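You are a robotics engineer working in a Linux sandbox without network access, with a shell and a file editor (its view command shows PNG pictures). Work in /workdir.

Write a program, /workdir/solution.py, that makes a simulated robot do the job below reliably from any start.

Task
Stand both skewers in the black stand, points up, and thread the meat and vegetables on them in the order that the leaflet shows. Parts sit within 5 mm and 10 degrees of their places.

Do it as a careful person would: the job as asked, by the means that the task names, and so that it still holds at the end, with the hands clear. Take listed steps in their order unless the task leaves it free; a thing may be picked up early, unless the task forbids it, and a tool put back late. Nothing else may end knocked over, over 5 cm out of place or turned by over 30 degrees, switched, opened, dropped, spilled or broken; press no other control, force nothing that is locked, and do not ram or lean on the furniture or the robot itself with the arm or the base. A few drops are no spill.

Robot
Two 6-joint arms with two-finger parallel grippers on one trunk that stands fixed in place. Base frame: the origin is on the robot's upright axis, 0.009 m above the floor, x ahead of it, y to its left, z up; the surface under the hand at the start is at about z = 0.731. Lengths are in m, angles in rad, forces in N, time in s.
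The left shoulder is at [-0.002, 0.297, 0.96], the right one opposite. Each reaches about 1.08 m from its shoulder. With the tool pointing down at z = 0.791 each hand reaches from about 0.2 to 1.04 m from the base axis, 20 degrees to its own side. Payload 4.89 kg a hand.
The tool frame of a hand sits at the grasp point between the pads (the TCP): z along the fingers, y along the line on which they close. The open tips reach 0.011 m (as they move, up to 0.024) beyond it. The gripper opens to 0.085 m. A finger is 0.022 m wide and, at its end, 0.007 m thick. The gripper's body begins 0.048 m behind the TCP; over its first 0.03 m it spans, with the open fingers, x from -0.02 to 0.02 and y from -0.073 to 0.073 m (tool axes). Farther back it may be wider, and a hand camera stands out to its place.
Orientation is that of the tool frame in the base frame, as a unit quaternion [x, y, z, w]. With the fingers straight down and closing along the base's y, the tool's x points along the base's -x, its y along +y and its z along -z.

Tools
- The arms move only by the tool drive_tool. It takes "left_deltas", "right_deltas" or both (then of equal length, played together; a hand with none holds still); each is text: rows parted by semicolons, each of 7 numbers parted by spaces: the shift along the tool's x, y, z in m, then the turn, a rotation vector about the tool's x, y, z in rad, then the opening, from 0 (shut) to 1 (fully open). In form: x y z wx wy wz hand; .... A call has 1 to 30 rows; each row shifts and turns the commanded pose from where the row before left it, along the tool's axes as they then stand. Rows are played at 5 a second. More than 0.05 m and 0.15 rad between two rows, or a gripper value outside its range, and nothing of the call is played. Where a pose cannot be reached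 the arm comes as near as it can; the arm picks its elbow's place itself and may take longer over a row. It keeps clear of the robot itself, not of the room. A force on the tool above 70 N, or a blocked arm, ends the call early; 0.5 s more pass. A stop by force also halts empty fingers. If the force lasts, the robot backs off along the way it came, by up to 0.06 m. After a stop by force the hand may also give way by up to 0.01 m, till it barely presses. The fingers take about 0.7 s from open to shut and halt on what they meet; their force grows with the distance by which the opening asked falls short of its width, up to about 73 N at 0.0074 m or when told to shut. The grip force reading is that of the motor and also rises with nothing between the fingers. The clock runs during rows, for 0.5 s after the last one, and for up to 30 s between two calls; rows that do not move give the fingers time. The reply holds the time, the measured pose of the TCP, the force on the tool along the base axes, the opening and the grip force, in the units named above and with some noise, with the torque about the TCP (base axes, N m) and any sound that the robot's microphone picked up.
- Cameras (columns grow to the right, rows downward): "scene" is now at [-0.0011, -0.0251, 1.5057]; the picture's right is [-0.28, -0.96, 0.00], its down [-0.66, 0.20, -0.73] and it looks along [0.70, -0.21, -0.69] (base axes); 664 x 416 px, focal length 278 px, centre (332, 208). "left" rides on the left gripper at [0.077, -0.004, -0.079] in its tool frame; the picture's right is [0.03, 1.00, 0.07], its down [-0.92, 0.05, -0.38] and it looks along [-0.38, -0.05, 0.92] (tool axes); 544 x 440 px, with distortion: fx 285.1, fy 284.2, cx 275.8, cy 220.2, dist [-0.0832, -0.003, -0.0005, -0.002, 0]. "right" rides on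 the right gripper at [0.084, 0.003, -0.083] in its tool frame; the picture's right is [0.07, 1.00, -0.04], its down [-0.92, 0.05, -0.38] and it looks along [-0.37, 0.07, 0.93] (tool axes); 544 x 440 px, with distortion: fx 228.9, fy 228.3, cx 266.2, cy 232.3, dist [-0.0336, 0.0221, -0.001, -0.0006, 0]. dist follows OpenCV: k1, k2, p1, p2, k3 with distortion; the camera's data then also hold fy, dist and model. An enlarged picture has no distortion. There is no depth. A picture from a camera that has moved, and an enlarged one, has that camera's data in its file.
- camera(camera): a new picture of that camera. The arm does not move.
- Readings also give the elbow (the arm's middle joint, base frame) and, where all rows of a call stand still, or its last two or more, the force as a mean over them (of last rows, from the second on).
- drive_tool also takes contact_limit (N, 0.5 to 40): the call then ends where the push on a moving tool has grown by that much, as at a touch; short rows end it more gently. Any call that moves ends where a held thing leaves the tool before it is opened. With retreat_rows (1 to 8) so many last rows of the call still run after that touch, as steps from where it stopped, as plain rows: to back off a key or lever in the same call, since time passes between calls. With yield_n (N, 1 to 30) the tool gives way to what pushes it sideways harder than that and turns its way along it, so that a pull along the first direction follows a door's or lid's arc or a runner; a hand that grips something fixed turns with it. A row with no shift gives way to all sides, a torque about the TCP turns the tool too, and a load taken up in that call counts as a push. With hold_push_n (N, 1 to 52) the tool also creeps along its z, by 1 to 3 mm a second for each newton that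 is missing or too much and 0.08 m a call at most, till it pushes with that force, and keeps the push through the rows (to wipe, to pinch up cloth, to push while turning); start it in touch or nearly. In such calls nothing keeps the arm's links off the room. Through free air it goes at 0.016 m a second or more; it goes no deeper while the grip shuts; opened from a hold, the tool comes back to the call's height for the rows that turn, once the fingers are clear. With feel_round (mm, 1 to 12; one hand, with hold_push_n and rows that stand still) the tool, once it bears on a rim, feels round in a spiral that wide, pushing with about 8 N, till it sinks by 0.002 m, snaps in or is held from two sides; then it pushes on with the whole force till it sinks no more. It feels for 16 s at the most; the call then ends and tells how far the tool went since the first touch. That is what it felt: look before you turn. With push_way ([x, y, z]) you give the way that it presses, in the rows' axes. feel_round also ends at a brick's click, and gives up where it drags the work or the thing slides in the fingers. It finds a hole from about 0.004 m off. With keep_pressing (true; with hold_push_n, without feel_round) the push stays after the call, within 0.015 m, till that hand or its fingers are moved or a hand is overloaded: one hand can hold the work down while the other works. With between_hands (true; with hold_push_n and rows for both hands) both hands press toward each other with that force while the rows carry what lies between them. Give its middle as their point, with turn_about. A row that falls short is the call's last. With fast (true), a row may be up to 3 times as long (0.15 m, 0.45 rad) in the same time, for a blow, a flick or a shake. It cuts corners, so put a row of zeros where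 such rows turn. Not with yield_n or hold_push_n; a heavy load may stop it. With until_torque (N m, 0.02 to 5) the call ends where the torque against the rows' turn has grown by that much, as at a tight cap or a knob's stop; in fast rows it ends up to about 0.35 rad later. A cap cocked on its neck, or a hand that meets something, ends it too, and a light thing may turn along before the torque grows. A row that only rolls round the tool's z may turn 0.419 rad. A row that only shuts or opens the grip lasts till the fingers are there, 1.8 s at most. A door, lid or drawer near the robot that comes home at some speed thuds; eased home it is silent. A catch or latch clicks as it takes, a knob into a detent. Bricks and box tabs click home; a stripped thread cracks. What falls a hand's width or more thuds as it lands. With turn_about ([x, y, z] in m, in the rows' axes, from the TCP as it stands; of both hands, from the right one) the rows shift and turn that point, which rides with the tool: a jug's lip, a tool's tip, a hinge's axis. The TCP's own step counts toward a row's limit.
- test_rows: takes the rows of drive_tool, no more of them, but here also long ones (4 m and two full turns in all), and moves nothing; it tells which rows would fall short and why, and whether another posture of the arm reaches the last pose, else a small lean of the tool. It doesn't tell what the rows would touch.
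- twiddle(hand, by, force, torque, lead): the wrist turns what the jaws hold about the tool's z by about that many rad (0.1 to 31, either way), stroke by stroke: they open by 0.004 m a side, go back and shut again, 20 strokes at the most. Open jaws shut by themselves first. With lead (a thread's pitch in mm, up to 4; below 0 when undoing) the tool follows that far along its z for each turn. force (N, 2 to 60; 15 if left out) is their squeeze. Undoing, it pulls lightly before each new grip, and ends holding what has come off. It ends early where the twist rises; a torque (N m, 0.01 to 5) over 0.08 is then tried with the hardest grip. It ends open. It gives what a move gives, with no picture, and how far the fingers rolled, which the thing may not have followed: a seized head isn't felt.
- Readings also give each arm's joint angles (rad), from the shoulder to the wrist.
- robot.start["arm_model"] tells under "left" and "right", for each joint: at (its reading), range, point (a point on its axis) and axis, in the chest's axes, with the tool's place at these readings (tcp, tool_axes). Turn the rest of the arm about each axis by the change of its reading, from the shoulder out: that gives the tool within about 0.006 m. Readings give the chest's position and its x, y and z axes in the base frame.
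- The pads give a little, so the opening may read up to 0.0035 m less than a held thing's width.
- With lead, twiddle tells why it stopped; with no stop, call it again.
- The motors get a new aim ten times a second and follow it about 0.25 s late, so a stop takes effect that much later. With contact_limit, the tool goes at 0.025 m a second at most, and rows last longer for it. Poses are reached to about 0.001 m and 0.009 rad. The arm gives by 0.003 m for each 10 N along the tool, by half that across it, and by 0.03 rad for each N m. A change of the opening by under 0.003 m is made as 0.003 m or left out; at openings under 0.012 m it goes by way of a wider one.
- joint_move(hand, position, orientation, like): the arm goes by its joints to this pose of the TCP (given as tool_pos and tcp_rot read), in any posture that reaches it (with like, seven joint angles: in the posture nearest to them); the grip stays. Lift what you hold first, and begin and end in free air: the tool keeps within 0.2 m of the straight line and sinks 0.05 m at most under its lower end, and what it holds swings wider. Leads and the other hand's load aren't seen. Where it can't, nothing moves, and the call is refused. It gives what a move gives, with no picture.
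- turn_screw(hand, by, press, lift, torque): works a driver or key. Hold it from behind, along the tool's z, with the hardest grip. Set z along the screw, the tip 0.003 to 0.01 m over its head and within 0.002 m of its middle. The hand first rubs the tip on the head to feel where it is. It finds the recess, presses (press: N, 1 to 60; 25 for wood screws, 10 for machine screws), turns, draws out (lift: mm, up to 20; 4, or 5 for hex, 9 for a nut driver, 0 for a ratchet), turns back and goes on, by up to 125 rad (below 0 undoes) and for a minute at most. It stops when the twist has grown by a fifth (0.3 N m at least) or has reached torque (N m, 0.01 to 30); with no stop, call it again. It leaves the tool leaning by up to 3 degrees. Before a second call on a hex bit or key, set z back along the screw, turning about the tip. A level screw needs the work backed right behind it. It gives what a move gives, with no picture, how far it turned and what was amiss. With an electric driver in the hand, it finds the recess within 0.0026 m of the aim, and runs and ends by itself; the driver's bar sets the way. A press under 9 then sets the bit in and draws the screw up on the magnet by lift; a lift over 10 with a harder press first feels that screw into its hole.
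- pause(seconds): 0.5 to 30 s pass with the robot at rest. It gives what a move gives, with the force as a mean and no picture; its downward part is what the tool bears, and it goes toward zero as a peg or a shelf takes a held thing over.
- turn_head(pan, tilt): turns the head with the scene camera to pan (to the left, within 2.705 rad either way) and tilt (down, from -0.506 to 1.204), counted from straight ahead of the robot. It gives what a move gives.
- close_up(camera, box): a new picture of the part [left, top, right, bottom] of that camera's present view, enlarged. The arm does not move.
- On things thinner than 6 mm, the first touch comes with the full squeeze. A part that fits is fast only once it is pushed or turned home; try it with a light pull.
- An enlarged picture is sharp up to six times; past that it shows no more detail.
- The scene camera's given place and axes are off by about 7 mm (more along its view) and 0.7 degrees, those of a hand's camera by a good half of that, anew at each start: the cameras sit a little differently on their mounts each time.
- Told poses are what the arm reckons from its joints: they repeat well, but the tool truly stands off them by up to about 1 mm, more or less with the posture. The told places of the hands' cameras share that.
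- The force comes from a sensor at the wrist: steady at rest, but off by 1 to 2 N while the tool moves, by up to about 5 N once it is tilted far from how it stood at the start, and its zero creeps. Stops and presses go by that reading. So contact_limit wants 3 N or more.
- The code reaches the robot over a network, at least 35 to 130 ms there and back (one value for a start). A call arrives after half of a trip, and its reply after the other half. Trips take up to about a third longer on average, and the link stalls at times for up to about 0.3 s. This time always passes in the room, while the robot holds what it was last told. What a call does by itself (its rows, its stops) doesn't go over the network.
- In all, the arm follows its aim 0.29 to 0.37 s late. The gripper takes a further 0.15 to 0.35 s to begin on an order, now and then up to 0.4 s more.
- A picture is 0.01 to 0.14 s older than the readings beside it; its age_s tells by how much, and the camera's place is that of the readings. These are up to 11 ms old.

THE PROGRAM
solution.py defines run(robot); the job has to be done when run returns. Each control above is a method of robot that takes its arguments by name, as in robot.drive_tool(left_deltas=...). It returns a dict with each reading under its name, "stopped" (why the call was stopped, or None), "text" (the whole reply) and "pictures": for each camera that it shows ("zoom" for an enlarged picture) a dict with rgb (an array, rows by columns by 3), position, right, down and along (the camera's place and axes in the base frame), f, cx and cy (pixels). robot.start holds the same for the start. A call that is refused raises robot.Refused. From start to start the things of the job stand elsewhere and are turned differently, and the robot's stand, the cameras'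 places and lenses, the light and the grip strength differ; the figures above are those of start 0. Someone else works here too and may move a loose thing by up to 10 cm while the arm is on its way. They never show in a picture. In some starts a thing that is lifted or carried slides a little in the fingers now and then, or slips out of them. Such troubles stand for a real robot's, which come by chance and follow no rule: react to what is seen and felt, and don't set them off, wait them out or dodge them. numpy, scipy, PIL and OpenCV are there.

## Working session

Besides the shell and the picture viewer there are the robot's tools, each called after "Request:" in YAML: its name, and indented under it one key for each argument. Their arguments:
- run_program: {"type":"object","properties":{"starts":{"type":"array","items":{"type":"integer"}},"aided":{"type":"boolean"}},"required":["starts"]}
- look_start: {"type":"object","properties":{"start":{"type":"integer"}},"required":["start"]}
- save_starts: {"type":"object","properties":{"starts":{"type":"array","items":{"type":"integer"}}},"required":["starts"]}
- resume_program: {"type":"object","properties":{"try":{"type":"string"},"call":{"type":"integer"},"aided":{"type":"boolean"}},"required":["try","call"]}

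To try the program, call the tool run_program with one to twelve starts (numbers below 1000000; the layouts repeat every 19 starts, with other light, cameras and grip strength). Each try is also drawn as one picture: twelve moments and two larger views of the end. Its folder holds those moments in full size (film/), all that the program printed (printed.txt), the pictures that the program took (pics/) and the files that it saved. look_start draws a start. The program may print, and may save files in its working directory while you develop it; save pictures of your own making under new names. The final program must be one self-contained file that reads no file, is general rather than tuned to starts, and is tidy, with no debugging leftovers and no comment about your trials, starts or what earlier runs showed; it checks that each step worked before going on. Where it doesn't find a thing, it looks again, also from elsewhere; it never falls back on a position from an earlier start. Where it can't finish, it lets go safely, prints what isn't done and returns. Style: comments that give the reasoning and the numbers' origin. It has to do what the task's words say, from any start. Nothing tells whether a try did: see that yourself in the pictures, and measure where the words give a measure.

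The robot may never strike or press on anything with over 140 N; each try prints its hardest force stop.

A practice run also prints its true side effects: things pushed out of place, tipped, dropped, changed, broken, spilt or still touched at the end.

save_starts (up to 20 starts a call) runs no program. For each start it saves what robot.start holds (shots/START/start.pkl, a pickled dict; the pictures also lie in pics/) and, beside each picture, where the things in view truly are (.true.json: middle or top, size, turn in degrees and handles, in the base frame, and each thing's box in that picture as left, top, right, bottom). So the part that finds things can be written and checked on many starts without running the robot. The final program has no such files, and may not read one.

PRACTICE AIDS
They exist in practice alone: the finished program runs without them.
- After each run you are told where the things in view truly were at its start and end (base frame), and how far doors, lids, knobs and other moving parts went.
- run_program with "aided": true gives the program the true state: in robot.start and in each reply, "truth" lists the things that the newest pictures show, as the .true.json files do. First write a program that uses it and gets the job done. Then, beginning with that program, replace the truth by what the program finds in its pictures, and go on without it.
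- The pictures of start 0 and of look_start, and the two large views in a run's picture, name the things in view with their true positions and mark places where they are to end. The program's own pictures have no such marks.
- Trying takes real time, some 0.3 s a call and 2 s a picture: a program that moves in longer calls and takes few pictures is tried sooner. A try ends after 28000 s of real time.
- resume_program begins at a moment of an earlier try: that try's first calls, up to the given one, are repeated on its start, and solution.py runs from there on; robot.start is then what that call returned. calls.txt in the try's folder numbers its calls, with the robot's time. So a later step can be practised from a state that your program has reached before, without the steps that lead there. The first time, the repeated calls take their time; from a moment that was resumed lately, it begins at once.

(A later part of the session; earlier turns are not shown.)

View /workdir/tmp/m0.png

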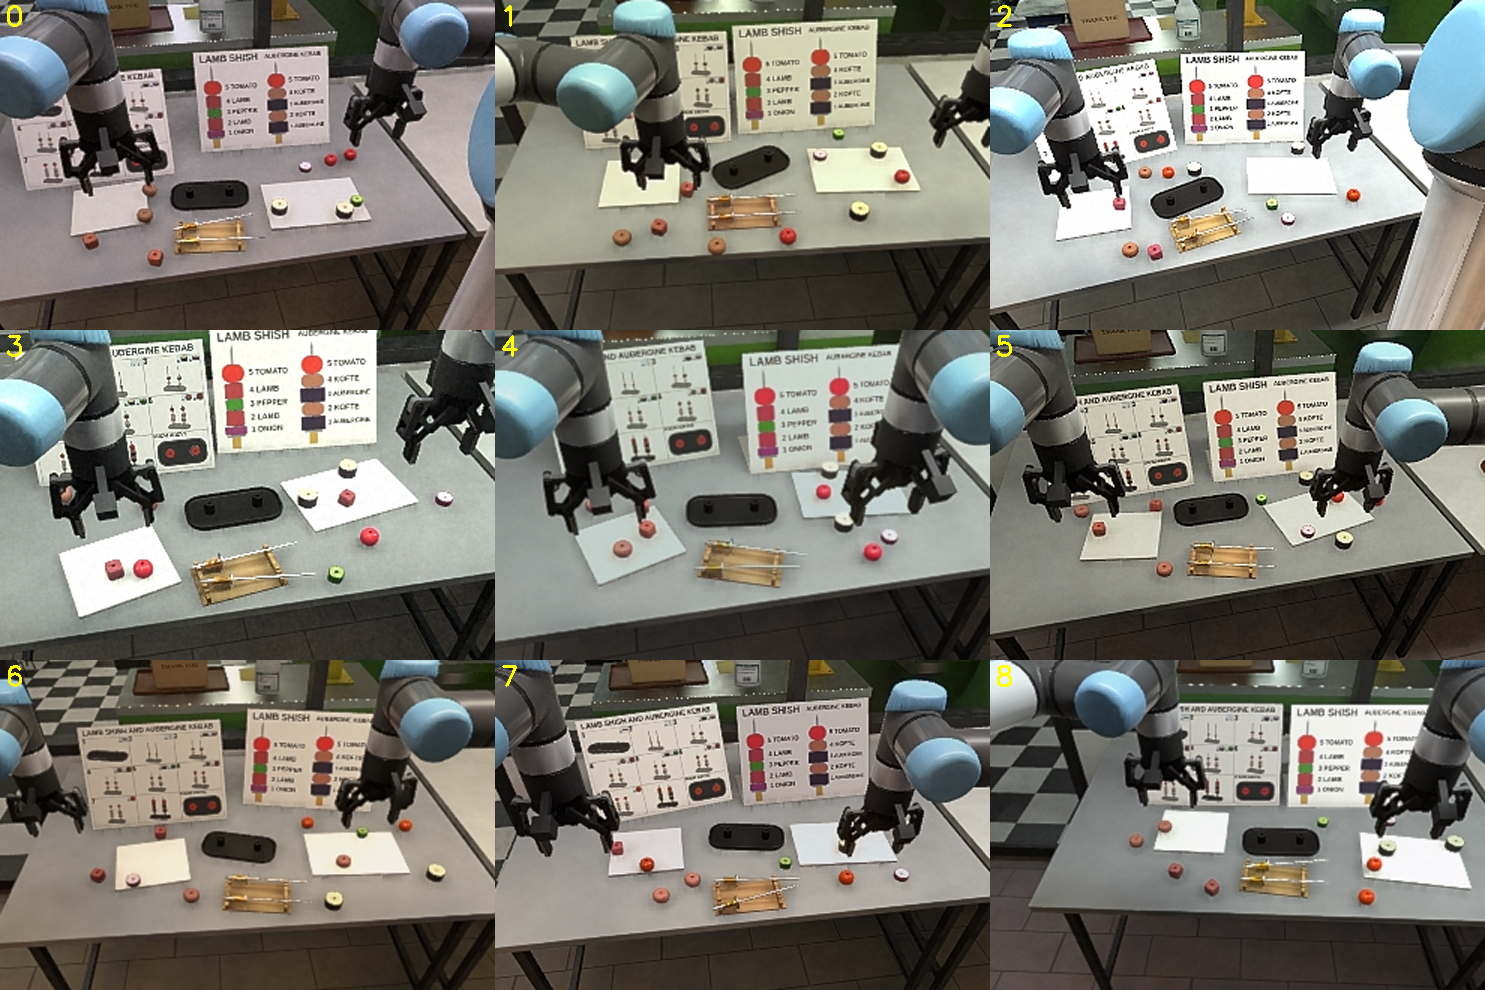

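View /workdir/tmp/m1.png

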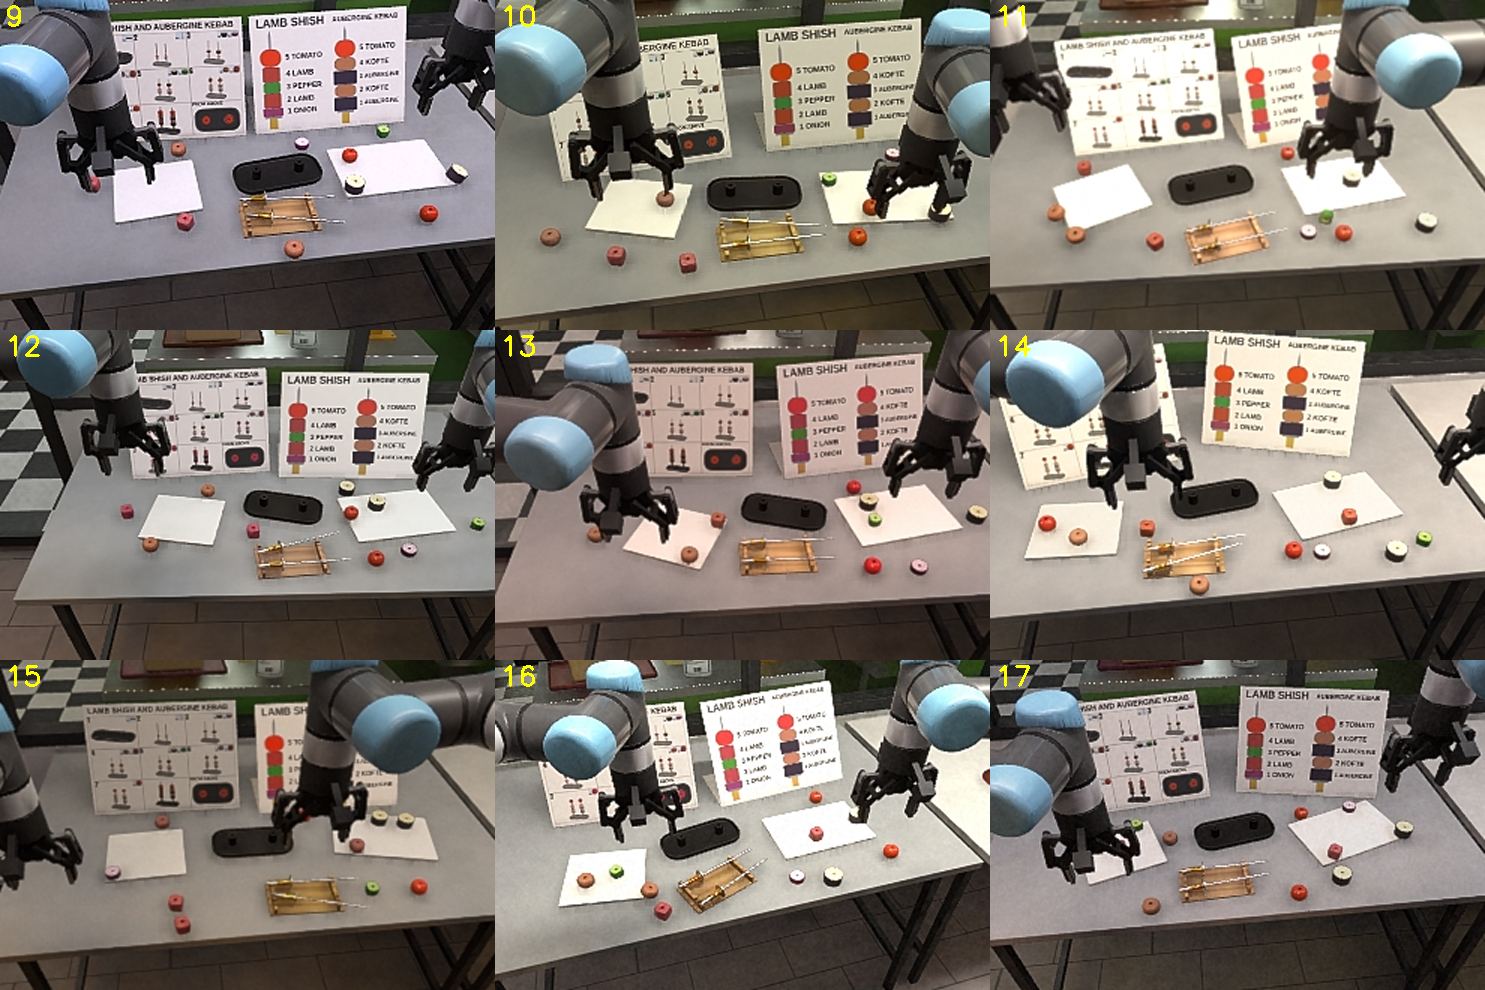

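```bash
cd /workdir; cat > solution.py <<'E'
import numpy as np, os, sys
from scipy.spatial.transform import Rotation as R
def proj(p, X):
    d=np.asarray(X)-p['position']; z=d@p['along']
    return p['cx']+p['f']*(d@p['right'])/z, p['cy']+p['f']*(d@p['down'])/z
def zoom(robot,p,X,w):
    u,v=proj(p,X); h=w*416/664
    return robot.close_up(camera='scene',box=[u-w/2,v-h/2,u+w/2,v+h/2])
def run(robot):
    print(os.getcwd(), os.listdir('.'), os.path.exists('/workdir/tmp'), sys.version)
    print([a for a in dir(robot) if not a.startswith('_')])
    r=robot.joint_move(hand='left',position=[0.5,0.5,1.05],orientation=[0,1,0,0]); print(r['text'])
    r=robot.joint_move(hand='right',position=[0.5,-0.7,1.05],orientation=[0,1,0,0])
    r=robot.camera(camera='scene'); print(r['text']); p=r['pictures']['scene']
    r=zoom(robot,p,[1.1,0.08,0.86],125); print(r['text'], {k:(v if k!='rgb' else v.shape) for k,v in r['pictures']['zoom'].items()})
    zoom(robot,p,[1.1,-0.35,0.86],125)
    zoom(robot,p,[0.87,-0.188,0.75],80)
    zoom(robot,p,[0.72,-0.16,0.75],80)
    r=robot.drive_tool(left_deltas='0 0 0.01 0 0 0 1'); print(r['text'], r['pictures'].keys(), r.keys())
E
```

```text
(no output)
```

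Request:
run_program:
  starts: [0]
  aided: true

```text
start 0: the program ran to its end; ended at 4 s after 8 calls; force stops 0; side effects: none; picture: runs/003_start0/film.png
truly, at the start (base frame, m): skewer stand middle [0.874, -0.188, 0.749], turned -102.0 degrees; steel skewer middle [0.685, -0.169, 0.758], turned 172.0 degrees; steel skewer middle [0.748, -0.177, 0.758], turned -176.0 degrees; red onion round middle [0.916, -0.496, 0.739], turned 24.0 degrees; lamb cube middle [0.781, 0.137, 0.745], turned -162.0 degrees; green pepper chunk middle [0.722, -0.564, 0.751], turned -19.0 degrees; lamb cube middle [0.681, -0.01, 0.745], turned 63.0 degrees; small tomato middle [0.927, -0.652, 0.747], turned -102.0 degrees; aubergine round middle [0.695, -0.513, 0.754], turned -8.0 degrees; kofte ball middle [0.828, -0.004, 0.753], turned 148.0 degrees; aubergine round middle [0.757, -0.352, 0.754], turned 172.0 degrees; kofte ball middle [0.932, -0.028, 0.749], turned -121.0 degrees; small tomato middle [0.919, -0.581, 0.747], turned 91.0 degrees; vegetable board middle [0.765, -0.457, 0.736], turned -99.0 degrees; skewer rest middle [0.719, -0.152, 0.746], turned -103.0 degrees
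truly, at the end (base frame, m): skewer stand middle [0.874, -0.188, 0.749], turned -102.0 degrees; steel skewer middle [0.685, -0.169, 0.758], turned 172.0 degrees; steel skewer middle [0.748, -0.177, 0.758], turned -176.0 degrees; red onion round middle [0.916, -0.496, 0.739], turned 24.0 degrees; lamb cube middle [0.781, 0.137, 0.745], turned -162.0 degrees; green pepper chunk middle [0.722, -0.564, 0.751], turned -19.0 degrees; lamb cube middle [0.681, -0.01, 0.745], turned 63.0 degrees; small tomato middle [0.927, -0.652, 0.747], turned -102.0 degrees; aubergine round middle [0.695, -0.513, 0.754], turned -8.0 degrees; kofte ball middle [0.828, -0.004, 0.753], turned 148.0 degrees; aubergine round middle [0.757, -0.352, 0.754], turned 172.0 degrees; kofte ball middle [0.932, -0.028, 0.749], turned -121.0 degrees; small tomato middle [0.919, -0.581, 0.747], turned 91.0 degrees
ink', 'solution.py', 'printed.txt', 'pics'] True 3.13.15 (main, Aug  5 2026, 12:25:43) [GCC 15.3.0]
['Refused', 'start']
time_s: 1.9
left_tool_pos: [0.4999, 0.5003, 1.05]
left_tcp_rot: [0.0, 1.0, -0.002, 0.002]
left_contact_force: [0.4, -0.3, -0.4]
left_torque: [0.05, 0.04, 0.01]
left_gripper_width: 0.085
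left_grip_force: 0.1
left_joint angles: [-0.487, -0.131, 0.0, 1.932, 1.803, 1.566, -0.487]
left_elbow: [0.014, 0.3881, 1.3812]
right_tool_pos: [0.5882, -0.4724, 1.0588]
right_tcp_rot: [0.0, 1.0, 0.0, 0.001]
right_contact_force: [0.4, 0.7, -0.2]
right_torque: [-0.09, 0.06, -0.01]
right_gripper_width: 0.085
right_grip_force: 0.1
right_joint angles: [-0.354, 0.072, 0.0, 1.714, 1.785, 1.571, -0.354]
right_elbow: [0.0911, -0.424, 1.3839]
chest position: [-0.0002, -0.0, 0.9599]
chest axes: [[1.0, 0.0002, 0.0], [-0.0002, 1.0, 0.0], [0.0, 0.0, 1.0]]
head pan, tilt: [-0.288, 0.759]
taken
5.31 times; it has an f, cx and cy of its own {'position': array([-1.1000e-03, -2.5100e-02,  1.5057e+00]), 'right': array([-0.2836, -0.9589,  0.    ]), 'down': array([-0.6595,  0.195 , -0.726 ]), 'along': array([ 0.6962, -0.2059, -0.6877]), 'f': 1475.0, 'cx': 844.6, 'cy': 502.0, 'age_s': 0.038, 'rgb': (416, 664, 3)}
time_s: 4.5
left_tool_pos: [0.5, 0.4998, 1.0404]
left_tcp_rot: [0.0, 1.0, 0.0, 0.0]
left_contact_force: [0.4, 1.2, 0.6]
left_torque: [-0.15, 0.06, 0.02]
left_gripper_width: 0.085
left_grip_force: 0.1
left_joint angles: [-0.483, -0.124, 0.0, 1.951, 1.827, 1.571, -0.485]
left_elbow: [0.0169, 0.389, 1.3818]
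right_tool_pos: [0.4993, -0.6999, 1.0501]
right_tcp_rot: [0.0, 1.0, 0.0, 0.001]
right_contact_force: [0.9, 0.1, 0.1]
right_torque: [0.0, 0.13, -0.01]
right_gripper_width: 0.085
right_grip_force: 0.0
right_joint angles: [-0.827, 0.052, 0.0, 1.756, 1.81, 1.571, -0.827]
right_elbow: [0.0801, -0.4319, 1.3839]
left joints allow a turn about the tool's z of: [2.443, -3.491]
chest position: [-0.0002, -0.0, 0.9599]
chest axes: [[1.0, 0.0, 0.0], [0.0, 1.0, 0.0], [0.0, 0.0, 1.0]]
head pan, tilt: [-0.288, 0.759] dict_keys([]) dict_keys(['stopped', 'text', 'time_s', 'left_tool_pos', 'left_tcp_rot', 'left_contact_force', 'left_torque', 'left_gripper_width', 'left_grip_force', 'left_joint angles', 'left_elbow', 'right_tool_pos', 'right_tcp_rot', 'right_contact_force', 'right_torque', 'right_gripper_width', 'right_grip_force', 'right_joint angles', 'right_elbow', "left joints allow a turn about the tool's z of", 'chest position', 'chest axes', 'head pan, tilt', 'truth', 'pictures'])
```

```bash
cd /workdir; ls -R runs/003_start0; head -c 600 runs/003_start0/printed.txt; cat runs/003_start0/calls.txt; python3 -c "
import cv2,glob,numpy as np
f=sorted(glob.glob('runs/003_start0/pics/*zoom*.png'));print(f)
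i=[cv2.imread(x) for x in f]
cv2.imwrite('tmp/a.png',np.vstack([np.hstack(i[:2]),np.hstack(i[2:4])]))
cv2.imwrite('tmp/b.png',cv2.resize(i[0],None,fx=2.2,fy=2.2,interpolation=cv2.INTER_CUBIC))"
```

```text
runs/003_start0:
calls.txt
film
film.png
pics
printed.txt
solution.py

runs/003_start0/film:
00_0s.png
01_0s.png
02_0s.png
03_3s.png
04_3s.png
05_3s.png
06_3s.png
07_3s.png
08_3s.png
09_4s.png
10_4s.png
11_4s.png

runs/003_start0/pics:
000_left.json
000_left.png
000_right.json
000_right.png
000_scene.json
000_scene.png
003_scene.json
003_scene.png
004_zoom.json
004_zoom.png
005_zoom.json
005_zoom.png
006_zoom.json
006_zoom.png
007_zoom.json
007_zoom.png
/workdir/runs/003_start0 ['.link', 'solution.py', 'printed.txt', 'pics'] True 3.13.15 (main, Aug  5 2026, 12:25:43) [GCC 15.3.0]
['Refused', 'start']
time_s: 1.9
left_tool_pos: [0.4999, 0.5003, 1.05]
left_tcp_rot: [0.0, 1.0, -0.002, 0.002]
left_contact_force: [0.4, -0.3, -0.4]
left_torque: [0.05, 0.04, 0.01]
left_gripper_width: 0.085
left_grip_force: 0.1
left_joint angles: [-0.487, -0.131, 0.0, 1.932, 1.803, 1.566, -0.487]
left_elbow: [0.014, 0.3881, 1.3812]
right_tool_pos: [0.5882, -0.4724, 1.0588]
right_tcp_rot: [0.0, 1.0, 0.0, 0.001]
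right_contact_force: [0.4, 0.7, -0.2]
right_torque: [-0.01 1.9 s joint_move
2 3.4 s joint_move
3 3.4 s camera
4 3.5 s close_up
5 3.5 s close_up
6 3.6 s close_up
7 3.6 s close_up
8 4.5 s drive_tool
['runs/003_start0/pics/004_zoom.png', 'runs/003_start0/pics/005_zoom.png', 'runs/003_start0/pics/006_zoom.png', 'runs/003_start0/pics/007_zoom.png']
```

View /workdir/tmp/a.png

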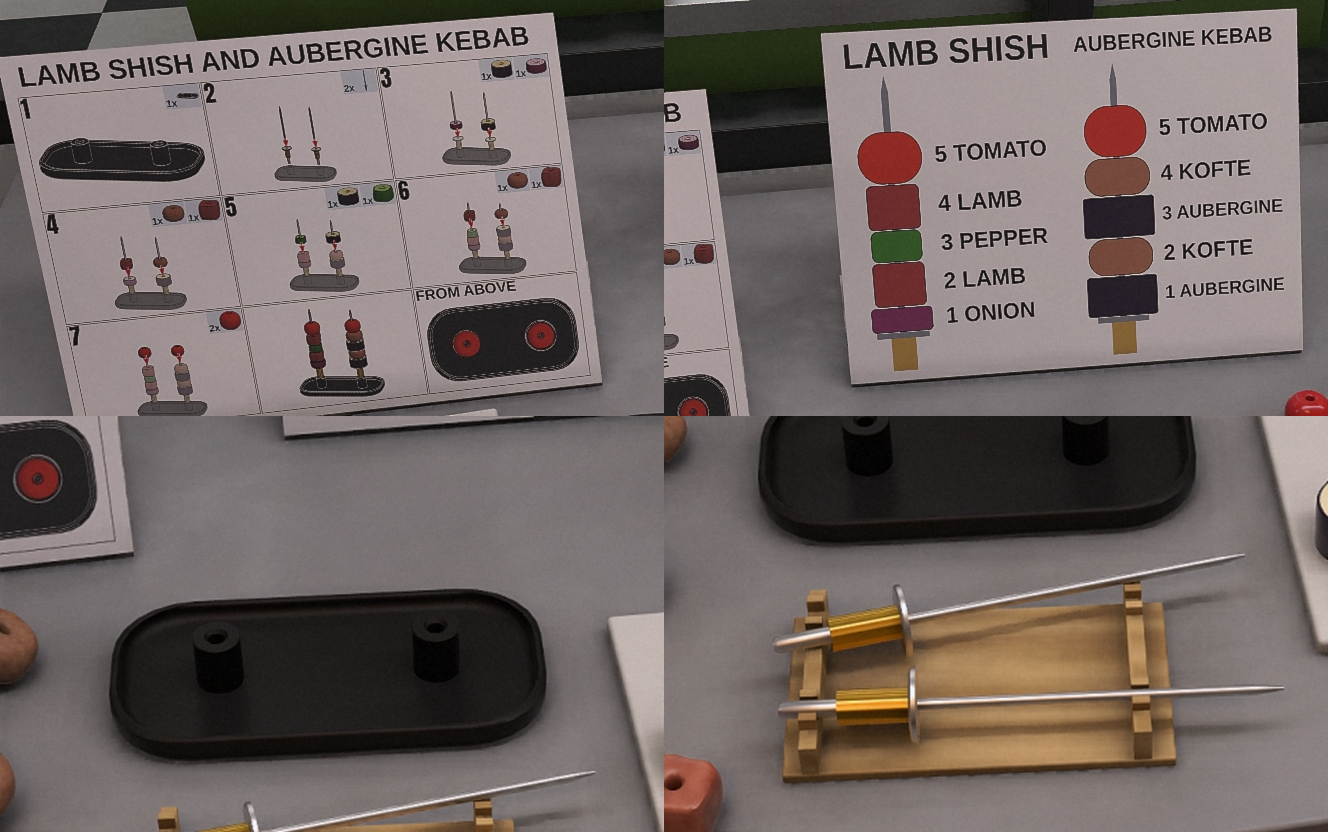

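View /workdir/runs/003_start0/film.png

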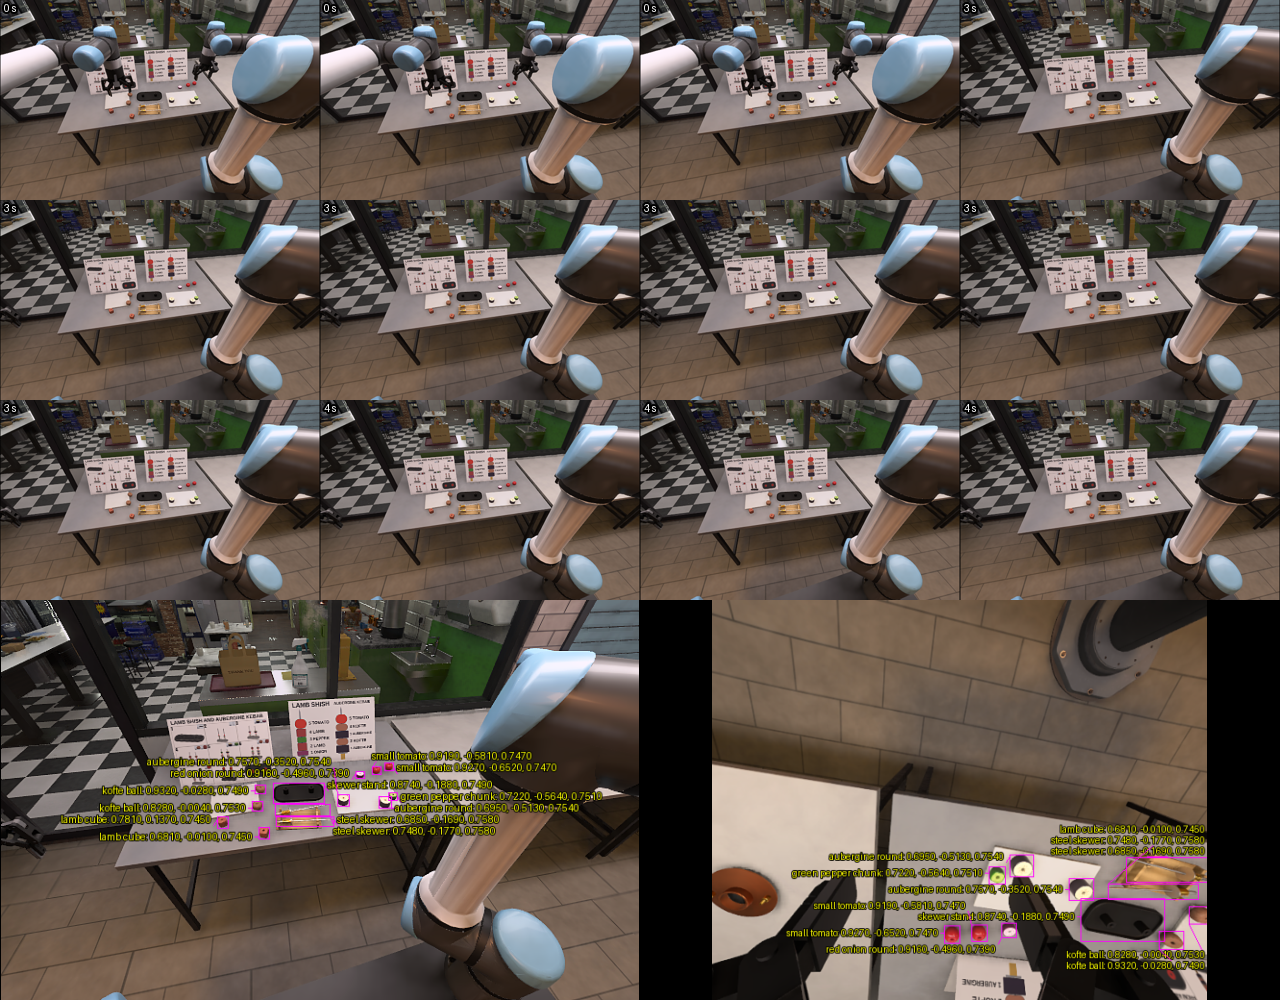

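```bash
cd /workdir; mkdir -p dev; cat > dev/lib0.py <<'E'
import numpy as np, pickle, cv2
from scipy.spatial.transform import Rotation as R
def proj(p, X):
    d=np.asarray(X)-p['position']; z=d@p['along']
    x=(d@p['right'])/z; y=(d@p['down'])/z
    if p.get('dist') is not None:
        k1,k2,p1,p2,k3=p['dist']; r2=x*x+y*y; g=1+k1*r2+k2*r2*r2
        x,y=x*g+2*p1*x*y+p2*(r2+2*x*x), y*g+p1*(r2+2*y*y)+2*p2*x*y
    return np.stack([p['cx']+p['f']*x, p['cy']+p.get('fy',p['f'])*y],-1)
def zoom(robot,cam,p,X,w):
    u,v=proj(p,X); H,W=p['rgb'].shape[:2]; h=w*H/W
    u=np.clip(u,w/2,W-w/2); v=np.clip(v,h/2,H-h/2)
    return robot.close_up(camera=cam,box=[float(u-w/2),float(v-h/2),float(u+w/2),float(v+h/2)])
def quat(M): return [float(a) for a in R.from_matrix(M).as_quat()]
def tool(az,th,flip=False):
    az,th=np.radians([az,th])
    M=R.from_euler('z',az).as_matrix()@R.from_euler('y',-th).as_matrix()@np.diag([-1.,1,-1])
    return M@np.diag([-1.,-1,1]) if flip else M
E
cat > solution.py <<'E'
import sys; sys.path.insert(0,'/workdir/dev')
from lib0 import *
def run(robot):
    out=[]
    robot.joint_move(hand='left',position=[0.5,0.5,1.05],orientation=[0,1,0,0])
    p=robot.start['pictures']['scene']
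    P=np.array([0.62,-0.2,1.0]); y=P-p['position']; y/=np.linalg.norm(y)
    z=np.array([0,1.,0]); z-=y*(z@y); z/=np.linalg.norm(z)
    M=np.c_[np.cross(y,z),y,z]
    def go(P,M):
        try:
            r=robot.joint_move(hand='right',position=list(P),orientation=quat(M)); print(r['right_joint angles'])
        except robot.Refused as e: print('refused',e)
    def shot(w,off):
        r=robot.camera(camera='scene'); p=r['pictures']['scene']
        Mm=R.from_quat(r['right_tcp_rot']).as_matrix()
        r2=zoom(robot,'scene',p,r['right_tool_pos']+Mm@np.array(off),w); out.append((r,r2))
    go(P,M); shot(130,[0.02,0,-0.07]); shot(260,[0,0,-0.2])
    robot.drive_tool(right_deltas=';'.join(['0 0 0 0 0 0 0.4']*5)); shot(130,[0.02,0,-0.07])
    robot.drive_tool(right_deltas=';'.join(['0 0 0 0 0 0.3927 0.4']*4+['0 0 0 0 0 0 0.4']*2)); shot(130,[0.0,0,-0.07])
    robot.drive_tool(right_deltas=';'.join(['0 0 0 0 0 0 0.65']*5)); shot(130,[0.0,0,-0.07])
    robot.drive_tool(right_deltas=';'.join(['0 0 0 0 0 0 0.05']*5)); shot(130,[0.0,0,-0.07])
    pickle.dump(out,open('out.pkl','wb'))
E
```

```text
(no output)
```

Request:
run_program:
  starts: [0]

```text
start 0: the program crashed; ended at 5 s after 3 calls; force stops 0; side effects: none; picture: runs/004_start0/film.png
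truly, at the start (base frame, m): skewer stand middle [0.874, -0.188, 0.749], turned -102.0 degrees; steel skewer middle [0.685, -0.169, 0.758], turned 172.0 degrees; steel skewer middle [0.748, -0.177, 0.758], turned -176.0 degrees; red onion round middle [0.916, -0.496, 0.739], turned 24.0 degrees; lamb cube middle [0.781, 0.137, 0.745], turned -162.0 degrees; green pepper chunk middle [0.722, -0.564, 0.751], turned -19.0 degrees; lamb cube middle [0.681, -0.01, 0.745], turned 63.0 degrees; small tomato middle [0.927, -0.652, 0.747], turned -102.0 degrees; aubergine round middle [0.695, -0.513, 0.754], turned -8.0 degrees; kofte ball middle [0.828, -0.004, 0.753], turned 148.0 degrees; aubergine round middle [0.757, -0.352, 0.754], turned 172.0 degrees; kofte ball middle [0.932, -0.028, 0.749], turned -121.0 degrees; small tomato middle [0.919, -0.581, 0.747], turned 91.0 degrees; vegetable board middle [0.765, -0.457, 0.736], turned -99.0 degrees; skewer rest middle [0.719, -0.152, 0.746], turned -103.0 degrees
truly, at the end (base frame, m): skewer stand middle [0.874, -0.188, 0.749], turned -102.0 degrees; steel skewer middle [0.685, -0.169, 0.758], turned 172.0 degrees; steel skewer middle [0.748, -0.177, 0.758], turned -176.0 degrees; red onion round middle [0.916, -0.496, 0.739], turned 24.0 degrees; lamb cube middle [0.781, 0.137, 0.745], turned -162.0 degrees; green pepper chunk middle [0.722, -0.564, 0.751], turned -19.0 degrees; lamb cube middle [0.681, -0.01, 0.745], turned 63.0 degrees; small tomato middle [0.927, -0.652, 0.747], turned -102.0 degrees; aubergine round middle [0.695, -0.513, 0.754], turned -8.0 degrees; kofte ball middle [0.828, -0.004, 0.753], turned 148.0 degrees; aubergine round middle [0.757, -0.352, 0.754], turned 172.0 degrees; kofte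 ball middle [0.932, -0.028, 0.749], turned -121.0 degrees; small tomato middle [0.919, -0.581, 0.747], turned 91.0 degrees; skewer rest middle [0.719, -0.152, 0.746], turned -103.0 degrees; vegetable board middle [0.765, -0.457, 0.736], turned -99.0 degrees
[-0.293, 0.332, 0.0, 1.967, 1.538, 0.185, 1.478]
Traceback (most recent call last):
  File "solution.py", line 18, in run
    go(P,M); shot(130,[0.02,0,-0.07]); shot(260,[0,0,-0.2])
             ~~~~^^^^^^^^^^^^^^^^^^^^
  File "solution.py", line 16, in shot
    Mm=R.from_quat(r['right_tcp_rot']).as_matrix()
                   ~^^^^^^^^^^^^^^^^^
KeyError: 'right_tcp_rot'
```

Request:
save_starts:
  starts: [19,20,21,28,30,38,49,57,68,1000,1001,1002,1003,1004,1005,1006,1007,1008,1009,1010]

```text
shots/19: start.pkl, pics/000_scene.true.json, pics/000_right.true.json, pics/000_left.true.json
shots/20: start.pkl, pics/000_scene.true.json, pics/000_right.true.json, pics/000_left.true.json
shots/21: start.pkl, 
shots/28: start.pkl, pics/000_scene.true.json, pics/000_right.true.json, pics/000_left.true.json
shots/30: start.pkl, pics/000_scene.true.json, pics/000_right.true.json, pics/000_left.true.json
shots/38: start.pkl, pics/000_scene.true.json, pics/000_right.true.json, pics/000_left.true.json
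shots/49: start.pkl, pics/000_scene.true.json, pics/000_right.true.json, pics/000_left.true.json
shots/57: start.pkl, pics/000_scene.true.json, pics/000_right.true.json, pics/000_left.true.json
shots/68: start.pkl, pics/000_scene.true.json, pics/000_right.true.json, pics/000_left.true.json
shots/1000: start.pkl, pics/000_scene.true.json, pics/000_right.true.json, pics/000_left.true.json
shots/1001: start.pkl, pics/000_scene.true.json, pics/000_right.true.json, pics/000_left.true.json
shots/1002: start.pkl, pics/000_scene.true.json, pics/000_right.true.json, pics/000_left.true.json
shots/1003: start.pkl, pics/000_scene.true.json, pics/000_right.true.json, pics/000_left.true.json
shots/1004: start.pkl, pics/000_scene.true.json, pics/000_right.true.json, pics/000_left.true.json
shots/1005: start.pkl, pics/000_scene.true.json, pics/000_right.true.json, pics/000_left.true.json
shots/1006: start.pkl, pics/000_scene.true.json, pics/000_right.true.json, pics/000_left.true.json
shots/1007: start.pkl, pics/000_scene.true.json, pics/000_right.true.json, pics/000_left.true.json
shots/1008: start.pkl, pics/000_scene.true.json, pics/000_right.true.json, pics/000_left.true.json
shots/1009: start.pkl, 
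shots/1010: start.pkl, pics/000_scene.true.json, pics/000_right.true.json, pics/000_left.true.json
```

```bash
cd /workdir; cat > solution.py <<'E'
import sys; sys.path.insert(0,'/workdir/dev')
from lib0 import *
def run(robot):
    out=[]
    robot.joint_move(hand='left',position=[0.5,0.5,1.05],orientation=[0,1,0,0])
    p=robot.start['pictures']['scene']
    P=np.array([0.62,-0.2,1.0]); y=P-p['position']; y/=np.linalg.norm(y)
    z=np.array([0,1.,0]); z-=y*(z@y); z/=np.linalg.norm(z)
    M=np.c_[np.cross(y,z),y,z]
    def go(P,M):
        try:
            r=robot.joint_move(hand='right',position=list(P),orientation=quat(M)); print(r['right_joint angles'])
        except robot.Refused as e: print('refused',e)
    def shot(w,off):
        r=robot.pause(seconds=0.5); p=robot.camera(camera='scene')['pictures']['scene']
        Mm=R.from_quat(r['right_tcp_rot']).as_matrix()
        r2=zoom(robot,'scene',p,r['right_tool_pos']+Mm@np.array(off),w); out.append((r,r2))
    go(P,M); shot(130,[0.02,0,-0.07]); shot(260,[0,0,-0.2])
    robot.drive_tool(right_deltas=';'.join(['0 0 0 0 0 0 0.4']*5)); shot(130,[0.02,0,-0.07])
    robot.drive_tool(right_deltas=';'.join(['0 0 0 0 0 -0.3927 0.4']*4+['0 0 0 0 0 0 0.4']*2)); shot(130,[0.0,0,-0.07])
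    robot.drive_tool(right_deltas=';'.join(['0 0 0 0 0 0 0.65']*5)); shot(130,[0.0,0,-0.07])
    robot.drive_tool(right_deltas=';'.join(['0 0 0 0 0 0 0.05']*5)); shot(130,[0.0,0,-0.07])
    pickle.dump(out,open('out.pkl','wb'))
E
cat > dev/cmp.py <<'E'
import json,glob,sys
for s in sys.argv[1:]:
    T={}
    for f in glob.glob(f'shots/{s}/pics/*.true.json'):
        for t in json.load(open(f))['things']:
            T[(t['name'],tuple(t['centre']))]=t
    print(s,' '.join(f"{k[0].split()[0][:3] if 'skewer' not in k[0] else k[0][-5:]}({k[1][0]:.2f},{k[1][1]:.2f}{','+str(T[k]['tilt']) if T[k]['tilt'] not in (0,90) or (T[k]['tilt'] and 'skewer' not in k[0]) else ''})" for k in sorted(T)))
E
python3 dev/cmp.py 0 19 38 57 1007 11 30 49 68 1 20 28 1000 1001 1002 1003 1004 1005 1006 1008 1010
```

```text
0 aub(0.69,-0.51) aub(0.76,-0.35) gre(0.72,-0.56) kof(0.83,-0.00) kof(0.93,-0.03,31) lam(0.68,-0.01) lam(0.78,0.14) red(0.92,-0.50)  rest(0.72,-0.15) stand(0.87,-0.19) sma(0.92,-0.58) sma(0.93,-0.65) kewer(0.69,-0.17) kewer(0.75,-0.18) veg(0.77,-0.46)
19 aub(0.69,-0.51) aub(0.76,-0.35) gre(0.72,-0.56) kof(0.83,-0.00) kof(0.93,-0.03,29) lam(0.68,-0.01) lam(0.78,0.14) red(0.92,-0.50)  rest(0.72,-0.15) stand(0.87,-0.19) sma(0.92,-0.58) sma(0.93,-0.65) kewer(0.69,-0.17) kewer(0.75,-0.18) veg(0.77,-0.46)
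38 aub(0.69,-0.51) aub(0.76,-0.35) gre(0.72,-0.56) kof(0.83,-0.00) kof(0.93,-0.03,30) lam(0.68,-0.01) lam(0.78,0.14) red(0.92,-0.50)  rest(0.72,-0.15) stand(0.87,-0.19) sma(0.92,-0.58) sma(0.93,-0.65) kewer(0.69,-0.17) kewer(0.75,-0.18) veg(0.77,-0.46)
57 aub(0.69,-0.51) aub(0.76,-0.35) gre(0.72,-0.56) kof(0.83,-0.00) kof(0.93,-0.03,29) lam(0.68,-0.01) lam(0.78,0.14) red(0.92,-0.50)  rest(0.72,-0.15) stand(0.87,-0.19) sma(0.92,-0.58) sma(0.93,-0.65) kewer(0.69,-0.17) kewer(0.75,-0.18) veg(0.77,-0.46)
1007 aub(0.69,-0.51) aub(0.76,-0.35) gre(0.72,-0.56) kof(0.83,-0.00) kof(0.93,-0.04) lam(0.68,-0.01) lam(0.78,0.14) red(0.92,-0.50)  rest(0.72,-0.15) stand(0.87,-0.19) sma(0.92,-0.58) sma(0.93,-0.65) kewer(0.69,-0.17) kewer(0.75,-0.18) veg(0.77,-0.46)
11 aub(0.70,-0.50) aub(0.86,-0.36) gre(0.73,-0.27,88) kof(0.70,0.31,20) kof(0.78,0.37,23) lam(0.67,0.13) lam(0.95,0.33) mea(0.84,0.27) red(0.69,-0.22)  rest(0.68,-0.03) stand(0.87,-0.00) sma(0.68,-0.30) sma(0.98,-0.21) kewer(0.66,-0.06) kewer(0.72,-0.05) veg(0.86,-0.34)
30 aub(0.70,-0.50) aub(0.86,-0.36) gre(0.74,-0.28) kof(0.69,0.30) kof(0.78,0.37,22) lam(0.67,0.13) lam(0.95,0.33) mea(0.84,0.27) red(0.69,-0.22)  rest(0.68,-0.03) stand(0.87,-0.00) sma(0.68,-0.30) sma(0.98,-0.21) kewer(0.66,-0.06) kewer(0.72,-0.05)
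49 aub(0.70,-0.50) aub(0.86,-0.36) gre(0.73,-0.27,84) kof(0.71,0.31,25) kof(0.78,0.37,22) lam(0.67,0.13) lam(0.95,0.33) mea(0.84,0.27) red(0.69,-0.22)  rest(0.68,-0.03) stand(0.87,-0.00) sma(0.68,-0.30) sma(0.98,-0.21) kewer(0.66,-0.06) kewer(0.72,-0.05) veg(0.86,-0.34)
68 aub(0.70,-0.50) aub(0.86,-0.36) gre(0.74,-0.27,88) kof(0.71,0.31,25) kof(0.78,0.37,22) lam(0.67,0.13) lam(0.95,0.33) mea(0.84,0.27) red(0.69,-0.22)  rest(0.68,-0.03) stand(0.87,-0.00) sma(0.68,-0.30) sma(0.98,-0.21) kewer(0.66,-0.06) kewer(0.72,-0.05) veg(0.86,-0.34)
1 aub(0.71,-0.30) aub(0.94,-0.40) gre(1.03,-0.30) kof(0.60,0.04) kof(0.63,0.26) lam(0.66,0.18) lam(0.79,0.12) mea(0.83,0.25) red(0.92,-0.23)  rest(0.71,-0.02) stand(0.88,-0.04) sma(0.62,-0.12) sma(0.82,-0.43) kewer(0.68,-0.04) kewer(0.74,-0.04) veg(0.87,-0.34)
20 aub(0.71,-0.30) aub(0.94,-0.40) gre(1.03,-0.30) kof(0.60,0.04) kof(0.63,0.26) lam(0.66,0.18) lam(0.79,0.13,29) mea(0.83,0.25) red(0.92,-0.23)  rest(0.71,-0.02) stand(0.88,-0.04) sma(0.62,-0.12) sma(0.82,-0.43) kewer(0.68,-0.04) kewer(0.74,-0.04) veg(0.87,-0.34)
28 aub(0.74,-0.68,18) aub(0.75,-0.42) gre(0.95,-0.57) kof(0.59,-0.23) kof(0.97,-0.02) lam(0.71,-0.01) lam(0.87,0.20) red(0.94,-0.34)  rest(0.69,-0.22) stand(0.84,-0.25) sma(0.63,-0.55) sma(0.85,-0.44) kewer(0.66,-0.25) kewer(0.73,-0.25) veg(0.81,-0.53)
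1000 aub(0.90,-0.35) aub(0.97,-0.28) gre(0.83,-0.60) kof(0.74,0.26) kof(0.96,0.13) lam(0.79,-0.01) lam(0.86,0.34) mea(0.84,0.18) red(0.73,-0.40)  rest(0.70,-0.10) stand(0.90,-0.09) sma(0.69,-0.30) sma(0.85,-0.27) kewer(0.67,-0.13) kewer(0.74,-0.12) veg(0.87,-0.39)
1001 aub(0.87,-0.58) aub(0.91,-0.31) gre(0.84,-0.31) kof(0.70,0.14) kof(0.77,0.37) lam(0.82,0.08) lam(0.94,0.35) mea(0.79,0.18) red(0.69,-0.39)  rest(0.72,-0.07) stand(0.88,-0.09) sma(0.69,-0.28) sma(0.97,-0.28) kewer(0.69,-0.09) kewer(0.75,-0.09) veg(0.88,-0.38)
1002 aub(0.67,-0.48) aub(0.92,-0.40) gre(0.70,-0.56) kof(0.63,-0.04) kof(0.80,0.22) lam(0.78,-0.40) lam(0.81,0.07) red(0.69,-0.31)  rest(0.72,-0.01) stand(0.91,-0.10) sma(0.70,-0.25) sma(0.85,0.29) kewer(0.70,-0.03) kewer(0.74,-0.04) veg(0.85,-0.40)
1003 aub(0.88,-0.64) aub(0.91,-0.57) gre(0.66,-0.45) kof(0.81,-0.46) kof(1.00,0.04) lam(0.62,0.01) lam(0.68,0.02) mea(0.88,0.09) red(0.80,0.17)  rest(0.67,-0.28) stand(0.88,-0.20) sma(0.64,-0.56) sma(0.96,-0.36) kewer(0.63,-0.30) kewer(0.69,-0.31) veg(0.85,-0.56)
1004 aub(0.69,-0.37) aub(0.91,-0.52) gre(0.81,0.15) kof(0.73,0.07,23) kof(0.79,0.23) lam(0.66,0.05) lam(0.85,-0.38) mea(0.81,0.18) red(0.71,-0.29)  rest(0.73,-0.09) stand(0.91,-0.07) sma(0.75,-0.55) sma(1.03,-0.44) kewer(0.72,-0.14) kewer(0.77,-0.10) veg(0.89,-0.40)
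1005 aub(0.66,-0.42) aub(0.78,-0.64) gre(0.95,0.06) kof(0.66,0.04) kof(0.89,-0.02) lam(0.73,-0.43) lam(0.87,0.11) mea(0.88,0.11) red(0.91,-0.54)  rest(0.71,-0.12) stand(0.89,-0.20) sma(0.63,-0.30) sma(0.91,-0.40) kewer(0.69,-0.14) kewer(0.74,-0.14) veg(0.83,-0.50)
1006 aub(0.81,-0.43) aub(0.89,-0.82) gre(0.99,-0.37) kof(0.71,-0.09) kof(0.81,-0.02) lam(0.67,-0.01) lam(0.77,0.12) mea(0.90,0.03) red(0.95,-0.70)  rest(0.74,-0.23) stand(0.88,-0.26) sma(0.71,-0.76) sma(0.84,-0.50) kewer(0.70,-0.25) kewer(0.76,-0.26) veg(0.79,-0.56)
1008 aub(0.71,-0.30) aub(0.94,-0.40) gre(1.03,-0.30) kof(0.60,0.04) kof(0.63,0.26) lam(0.66,0.18) lam(0.79,0.12) mea(0.83,0.25) red(0.92,-0.23)  rest(0.71,-0.02) stand(0.88,-0.04) sma(0.62,-0.12) sma(0.82,-0.43) kewer(0.68,-0.04) kewer(0.74,-0.04) veg(0.87,-0.34)
1010 aub(0.82,-0.40) aub(0.90,-0.54) gre(0.60,-0.38) kof(0.90,-0.05) kof(0.98,0.14) lam(0.71,0.04) lam(0.80,-0.49) mea(0.73,0.03) red(0.75,-0.71)  rest(0.65,-0.20) stand(0.85,-0.23) sma(0.67,-0.49) sma(0.69,-0.01) kewer(0.61,-0.23) kewer(0.68,-0.22) veg(0.83,-0.51)
```

Request:
run_program:
  starts: [0]
  aided: true

```text
start 0: the program ran to its end; ended at 20 s after 24 calls; force stops 0; side effects: none; picture: runs/006_start0/film.png
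truly, at the start (base frame, m): skewer stand middle [0.874, -0.188, 0.749], turned -102.0 degrees; steel skewer middle [0.685, -0.169, 0.758], turned 172.0 degrees; steel skewer middle [0.748, -0.177, 0.758], turned -176.0 degrees; red onion round middle [0.916, -0.496, 0.739], turned 24.0 degrees; lamb cube middle [0.781, 0.137, 0.745], turned -162.0 degrees; green pepper chunk middle [0.722, -0.564, 0.751], turned -19.0 degrees; lamb cube middle [0.681, -0.01, 0.745], turned 63.0 degrees; small tomato middle [0.927, -0.652, 0.747], turned -102.0 degrees; aubergine round middle [0.695, -0.513, 0.754], turned -8.0 degrees; kofte ball middle [0.828, -0.004, 0.753], turned 148.0 degrees; aubergine round middle [0.757, -0.352, 0.754], turned 172.0 degrees; kofte ball middle [0.932, -0.028, 0.749], turned -121.0 degrees; small tomato middle [0.919, -0.581, 0.747], turned 91.0 degrees; vegetable board middle [0.765, -0.457, 0.736], turned -99.0 degrees; skewer rest middle [0.719, -0.152, 0.746], turned -103.0 degrees
truly, at the end (base frame, m): skewer stand middle [0.874, -0.188, 0.749], turned -102.0 degrees; steel skewer middle [0.685, -0.169, 0.758], turned 172.0 degrees; steel skewer middle [0.748, -0.177, 0.758], turned -176.0 degrees; red onion round middle [0.916, -0.496, 0.739], turned 24.0 degrees; lamb cube middle [0.781, 0.137, 0.745], turned -162.0 degrees; green pepper chunk middle [0.722, -0.564, 0.751], turned -19.0 degrees; lamb cube middle [0.681, -0.01, 0.745], turned 63.0 degrees; small tomato middle [0.927, -0.652, 0.747], turned -102.0 degrees; aubergine round middle [0.695, -0.513, 0.754], turned -8.0 degrees; kofte ball middle [0.828, -0.004, 0.753], turned 148.0 degrees; aubergine round middle [0.757, -0.352, 0.754], turned 172.0 degrees; kofte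 ball middle [0.932, -0.028, 0.749], turned -121.0 degrees; small tomato middle [0.919, -0.581, 0.747], turned 91.0 degrees; skewer rest middle [0.719, -0.152, 0.746], turned -103.0 degrees; vegetable board middle [0.765, -0.457, 0.736], turned -99.0 degrees
[-0.293, 0.33, 0.0, 1.97, 1.545, 0.182, 1.477]
```

```bash
cd /workdir; cat > tmp/g.py <<'E'
import sys; sys.path.insert(0,'/workdir/dev')
from lib0 import *
out=pickle.load(open('runs/006_start0/out.pkl','rb'))
ims=[]
for k,(r,r2) in enumerate(out):
    p=r2['pictures']['zoom']; M=R.from_quat(r['right_tcp_rot']).as_matrix(); P=np.array(r['right_tool_pos'])
    s=2.6 if k!=1 else 1.04
    a=M[:,0] if k<3 else M[:,1]
    lim=(-0.2,0.04,-0.07,0.12) if k<3 else (-0.2,0.04,-0.095,0.095)
    if k==1: lim=(-0.5,0.1,-0.175,0.3)
    zz=np.arange(624)/s/1000+lim[0]; xx=lim[3]-np.arange(494)/s/1000
    X=P+zz[None,:,None]*M[:,2]+xx[:,None,None]*a
    uv=proj(p,X).astype(np.float32)
    im=cv2.remap(p['rgb'][...,::-1],uv[...,0],uv[...,1],cv2.INTER_CUBIC)
    im=(255*(im/255.)**0.55).astype(np.uint8)
    st=20 if k!=1 else 50
    for z in range(-500,101,st):
        u=int((z/1000-lim[0])*1000*s); cv2.line(im,(u,0),(u,8),(0,255,255),1); cv2.putText(im,str(z),(u-12,20),0,0.35,(0,255,255))
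        for x in range(-200,301,st):
            v=int((lim[3]-x/1000)*1000*s); cv2.circle(im,(u,v),1,(0,0,255),-1); cv2.putText(im,str(x),(0,v+4),0,0.35,(0,255,255))
    print(r['right_gripper_width'])
    ims.append(im)
cv2.imwrite('tmp/a.png',np.vstack([np.hstack(ims[:3]),np.hstack(ims[3:])]))
E
python3 tmp/g.py
```

```text
0.085
0.085
0.0335
0.0335
0.0558
0.0039
```

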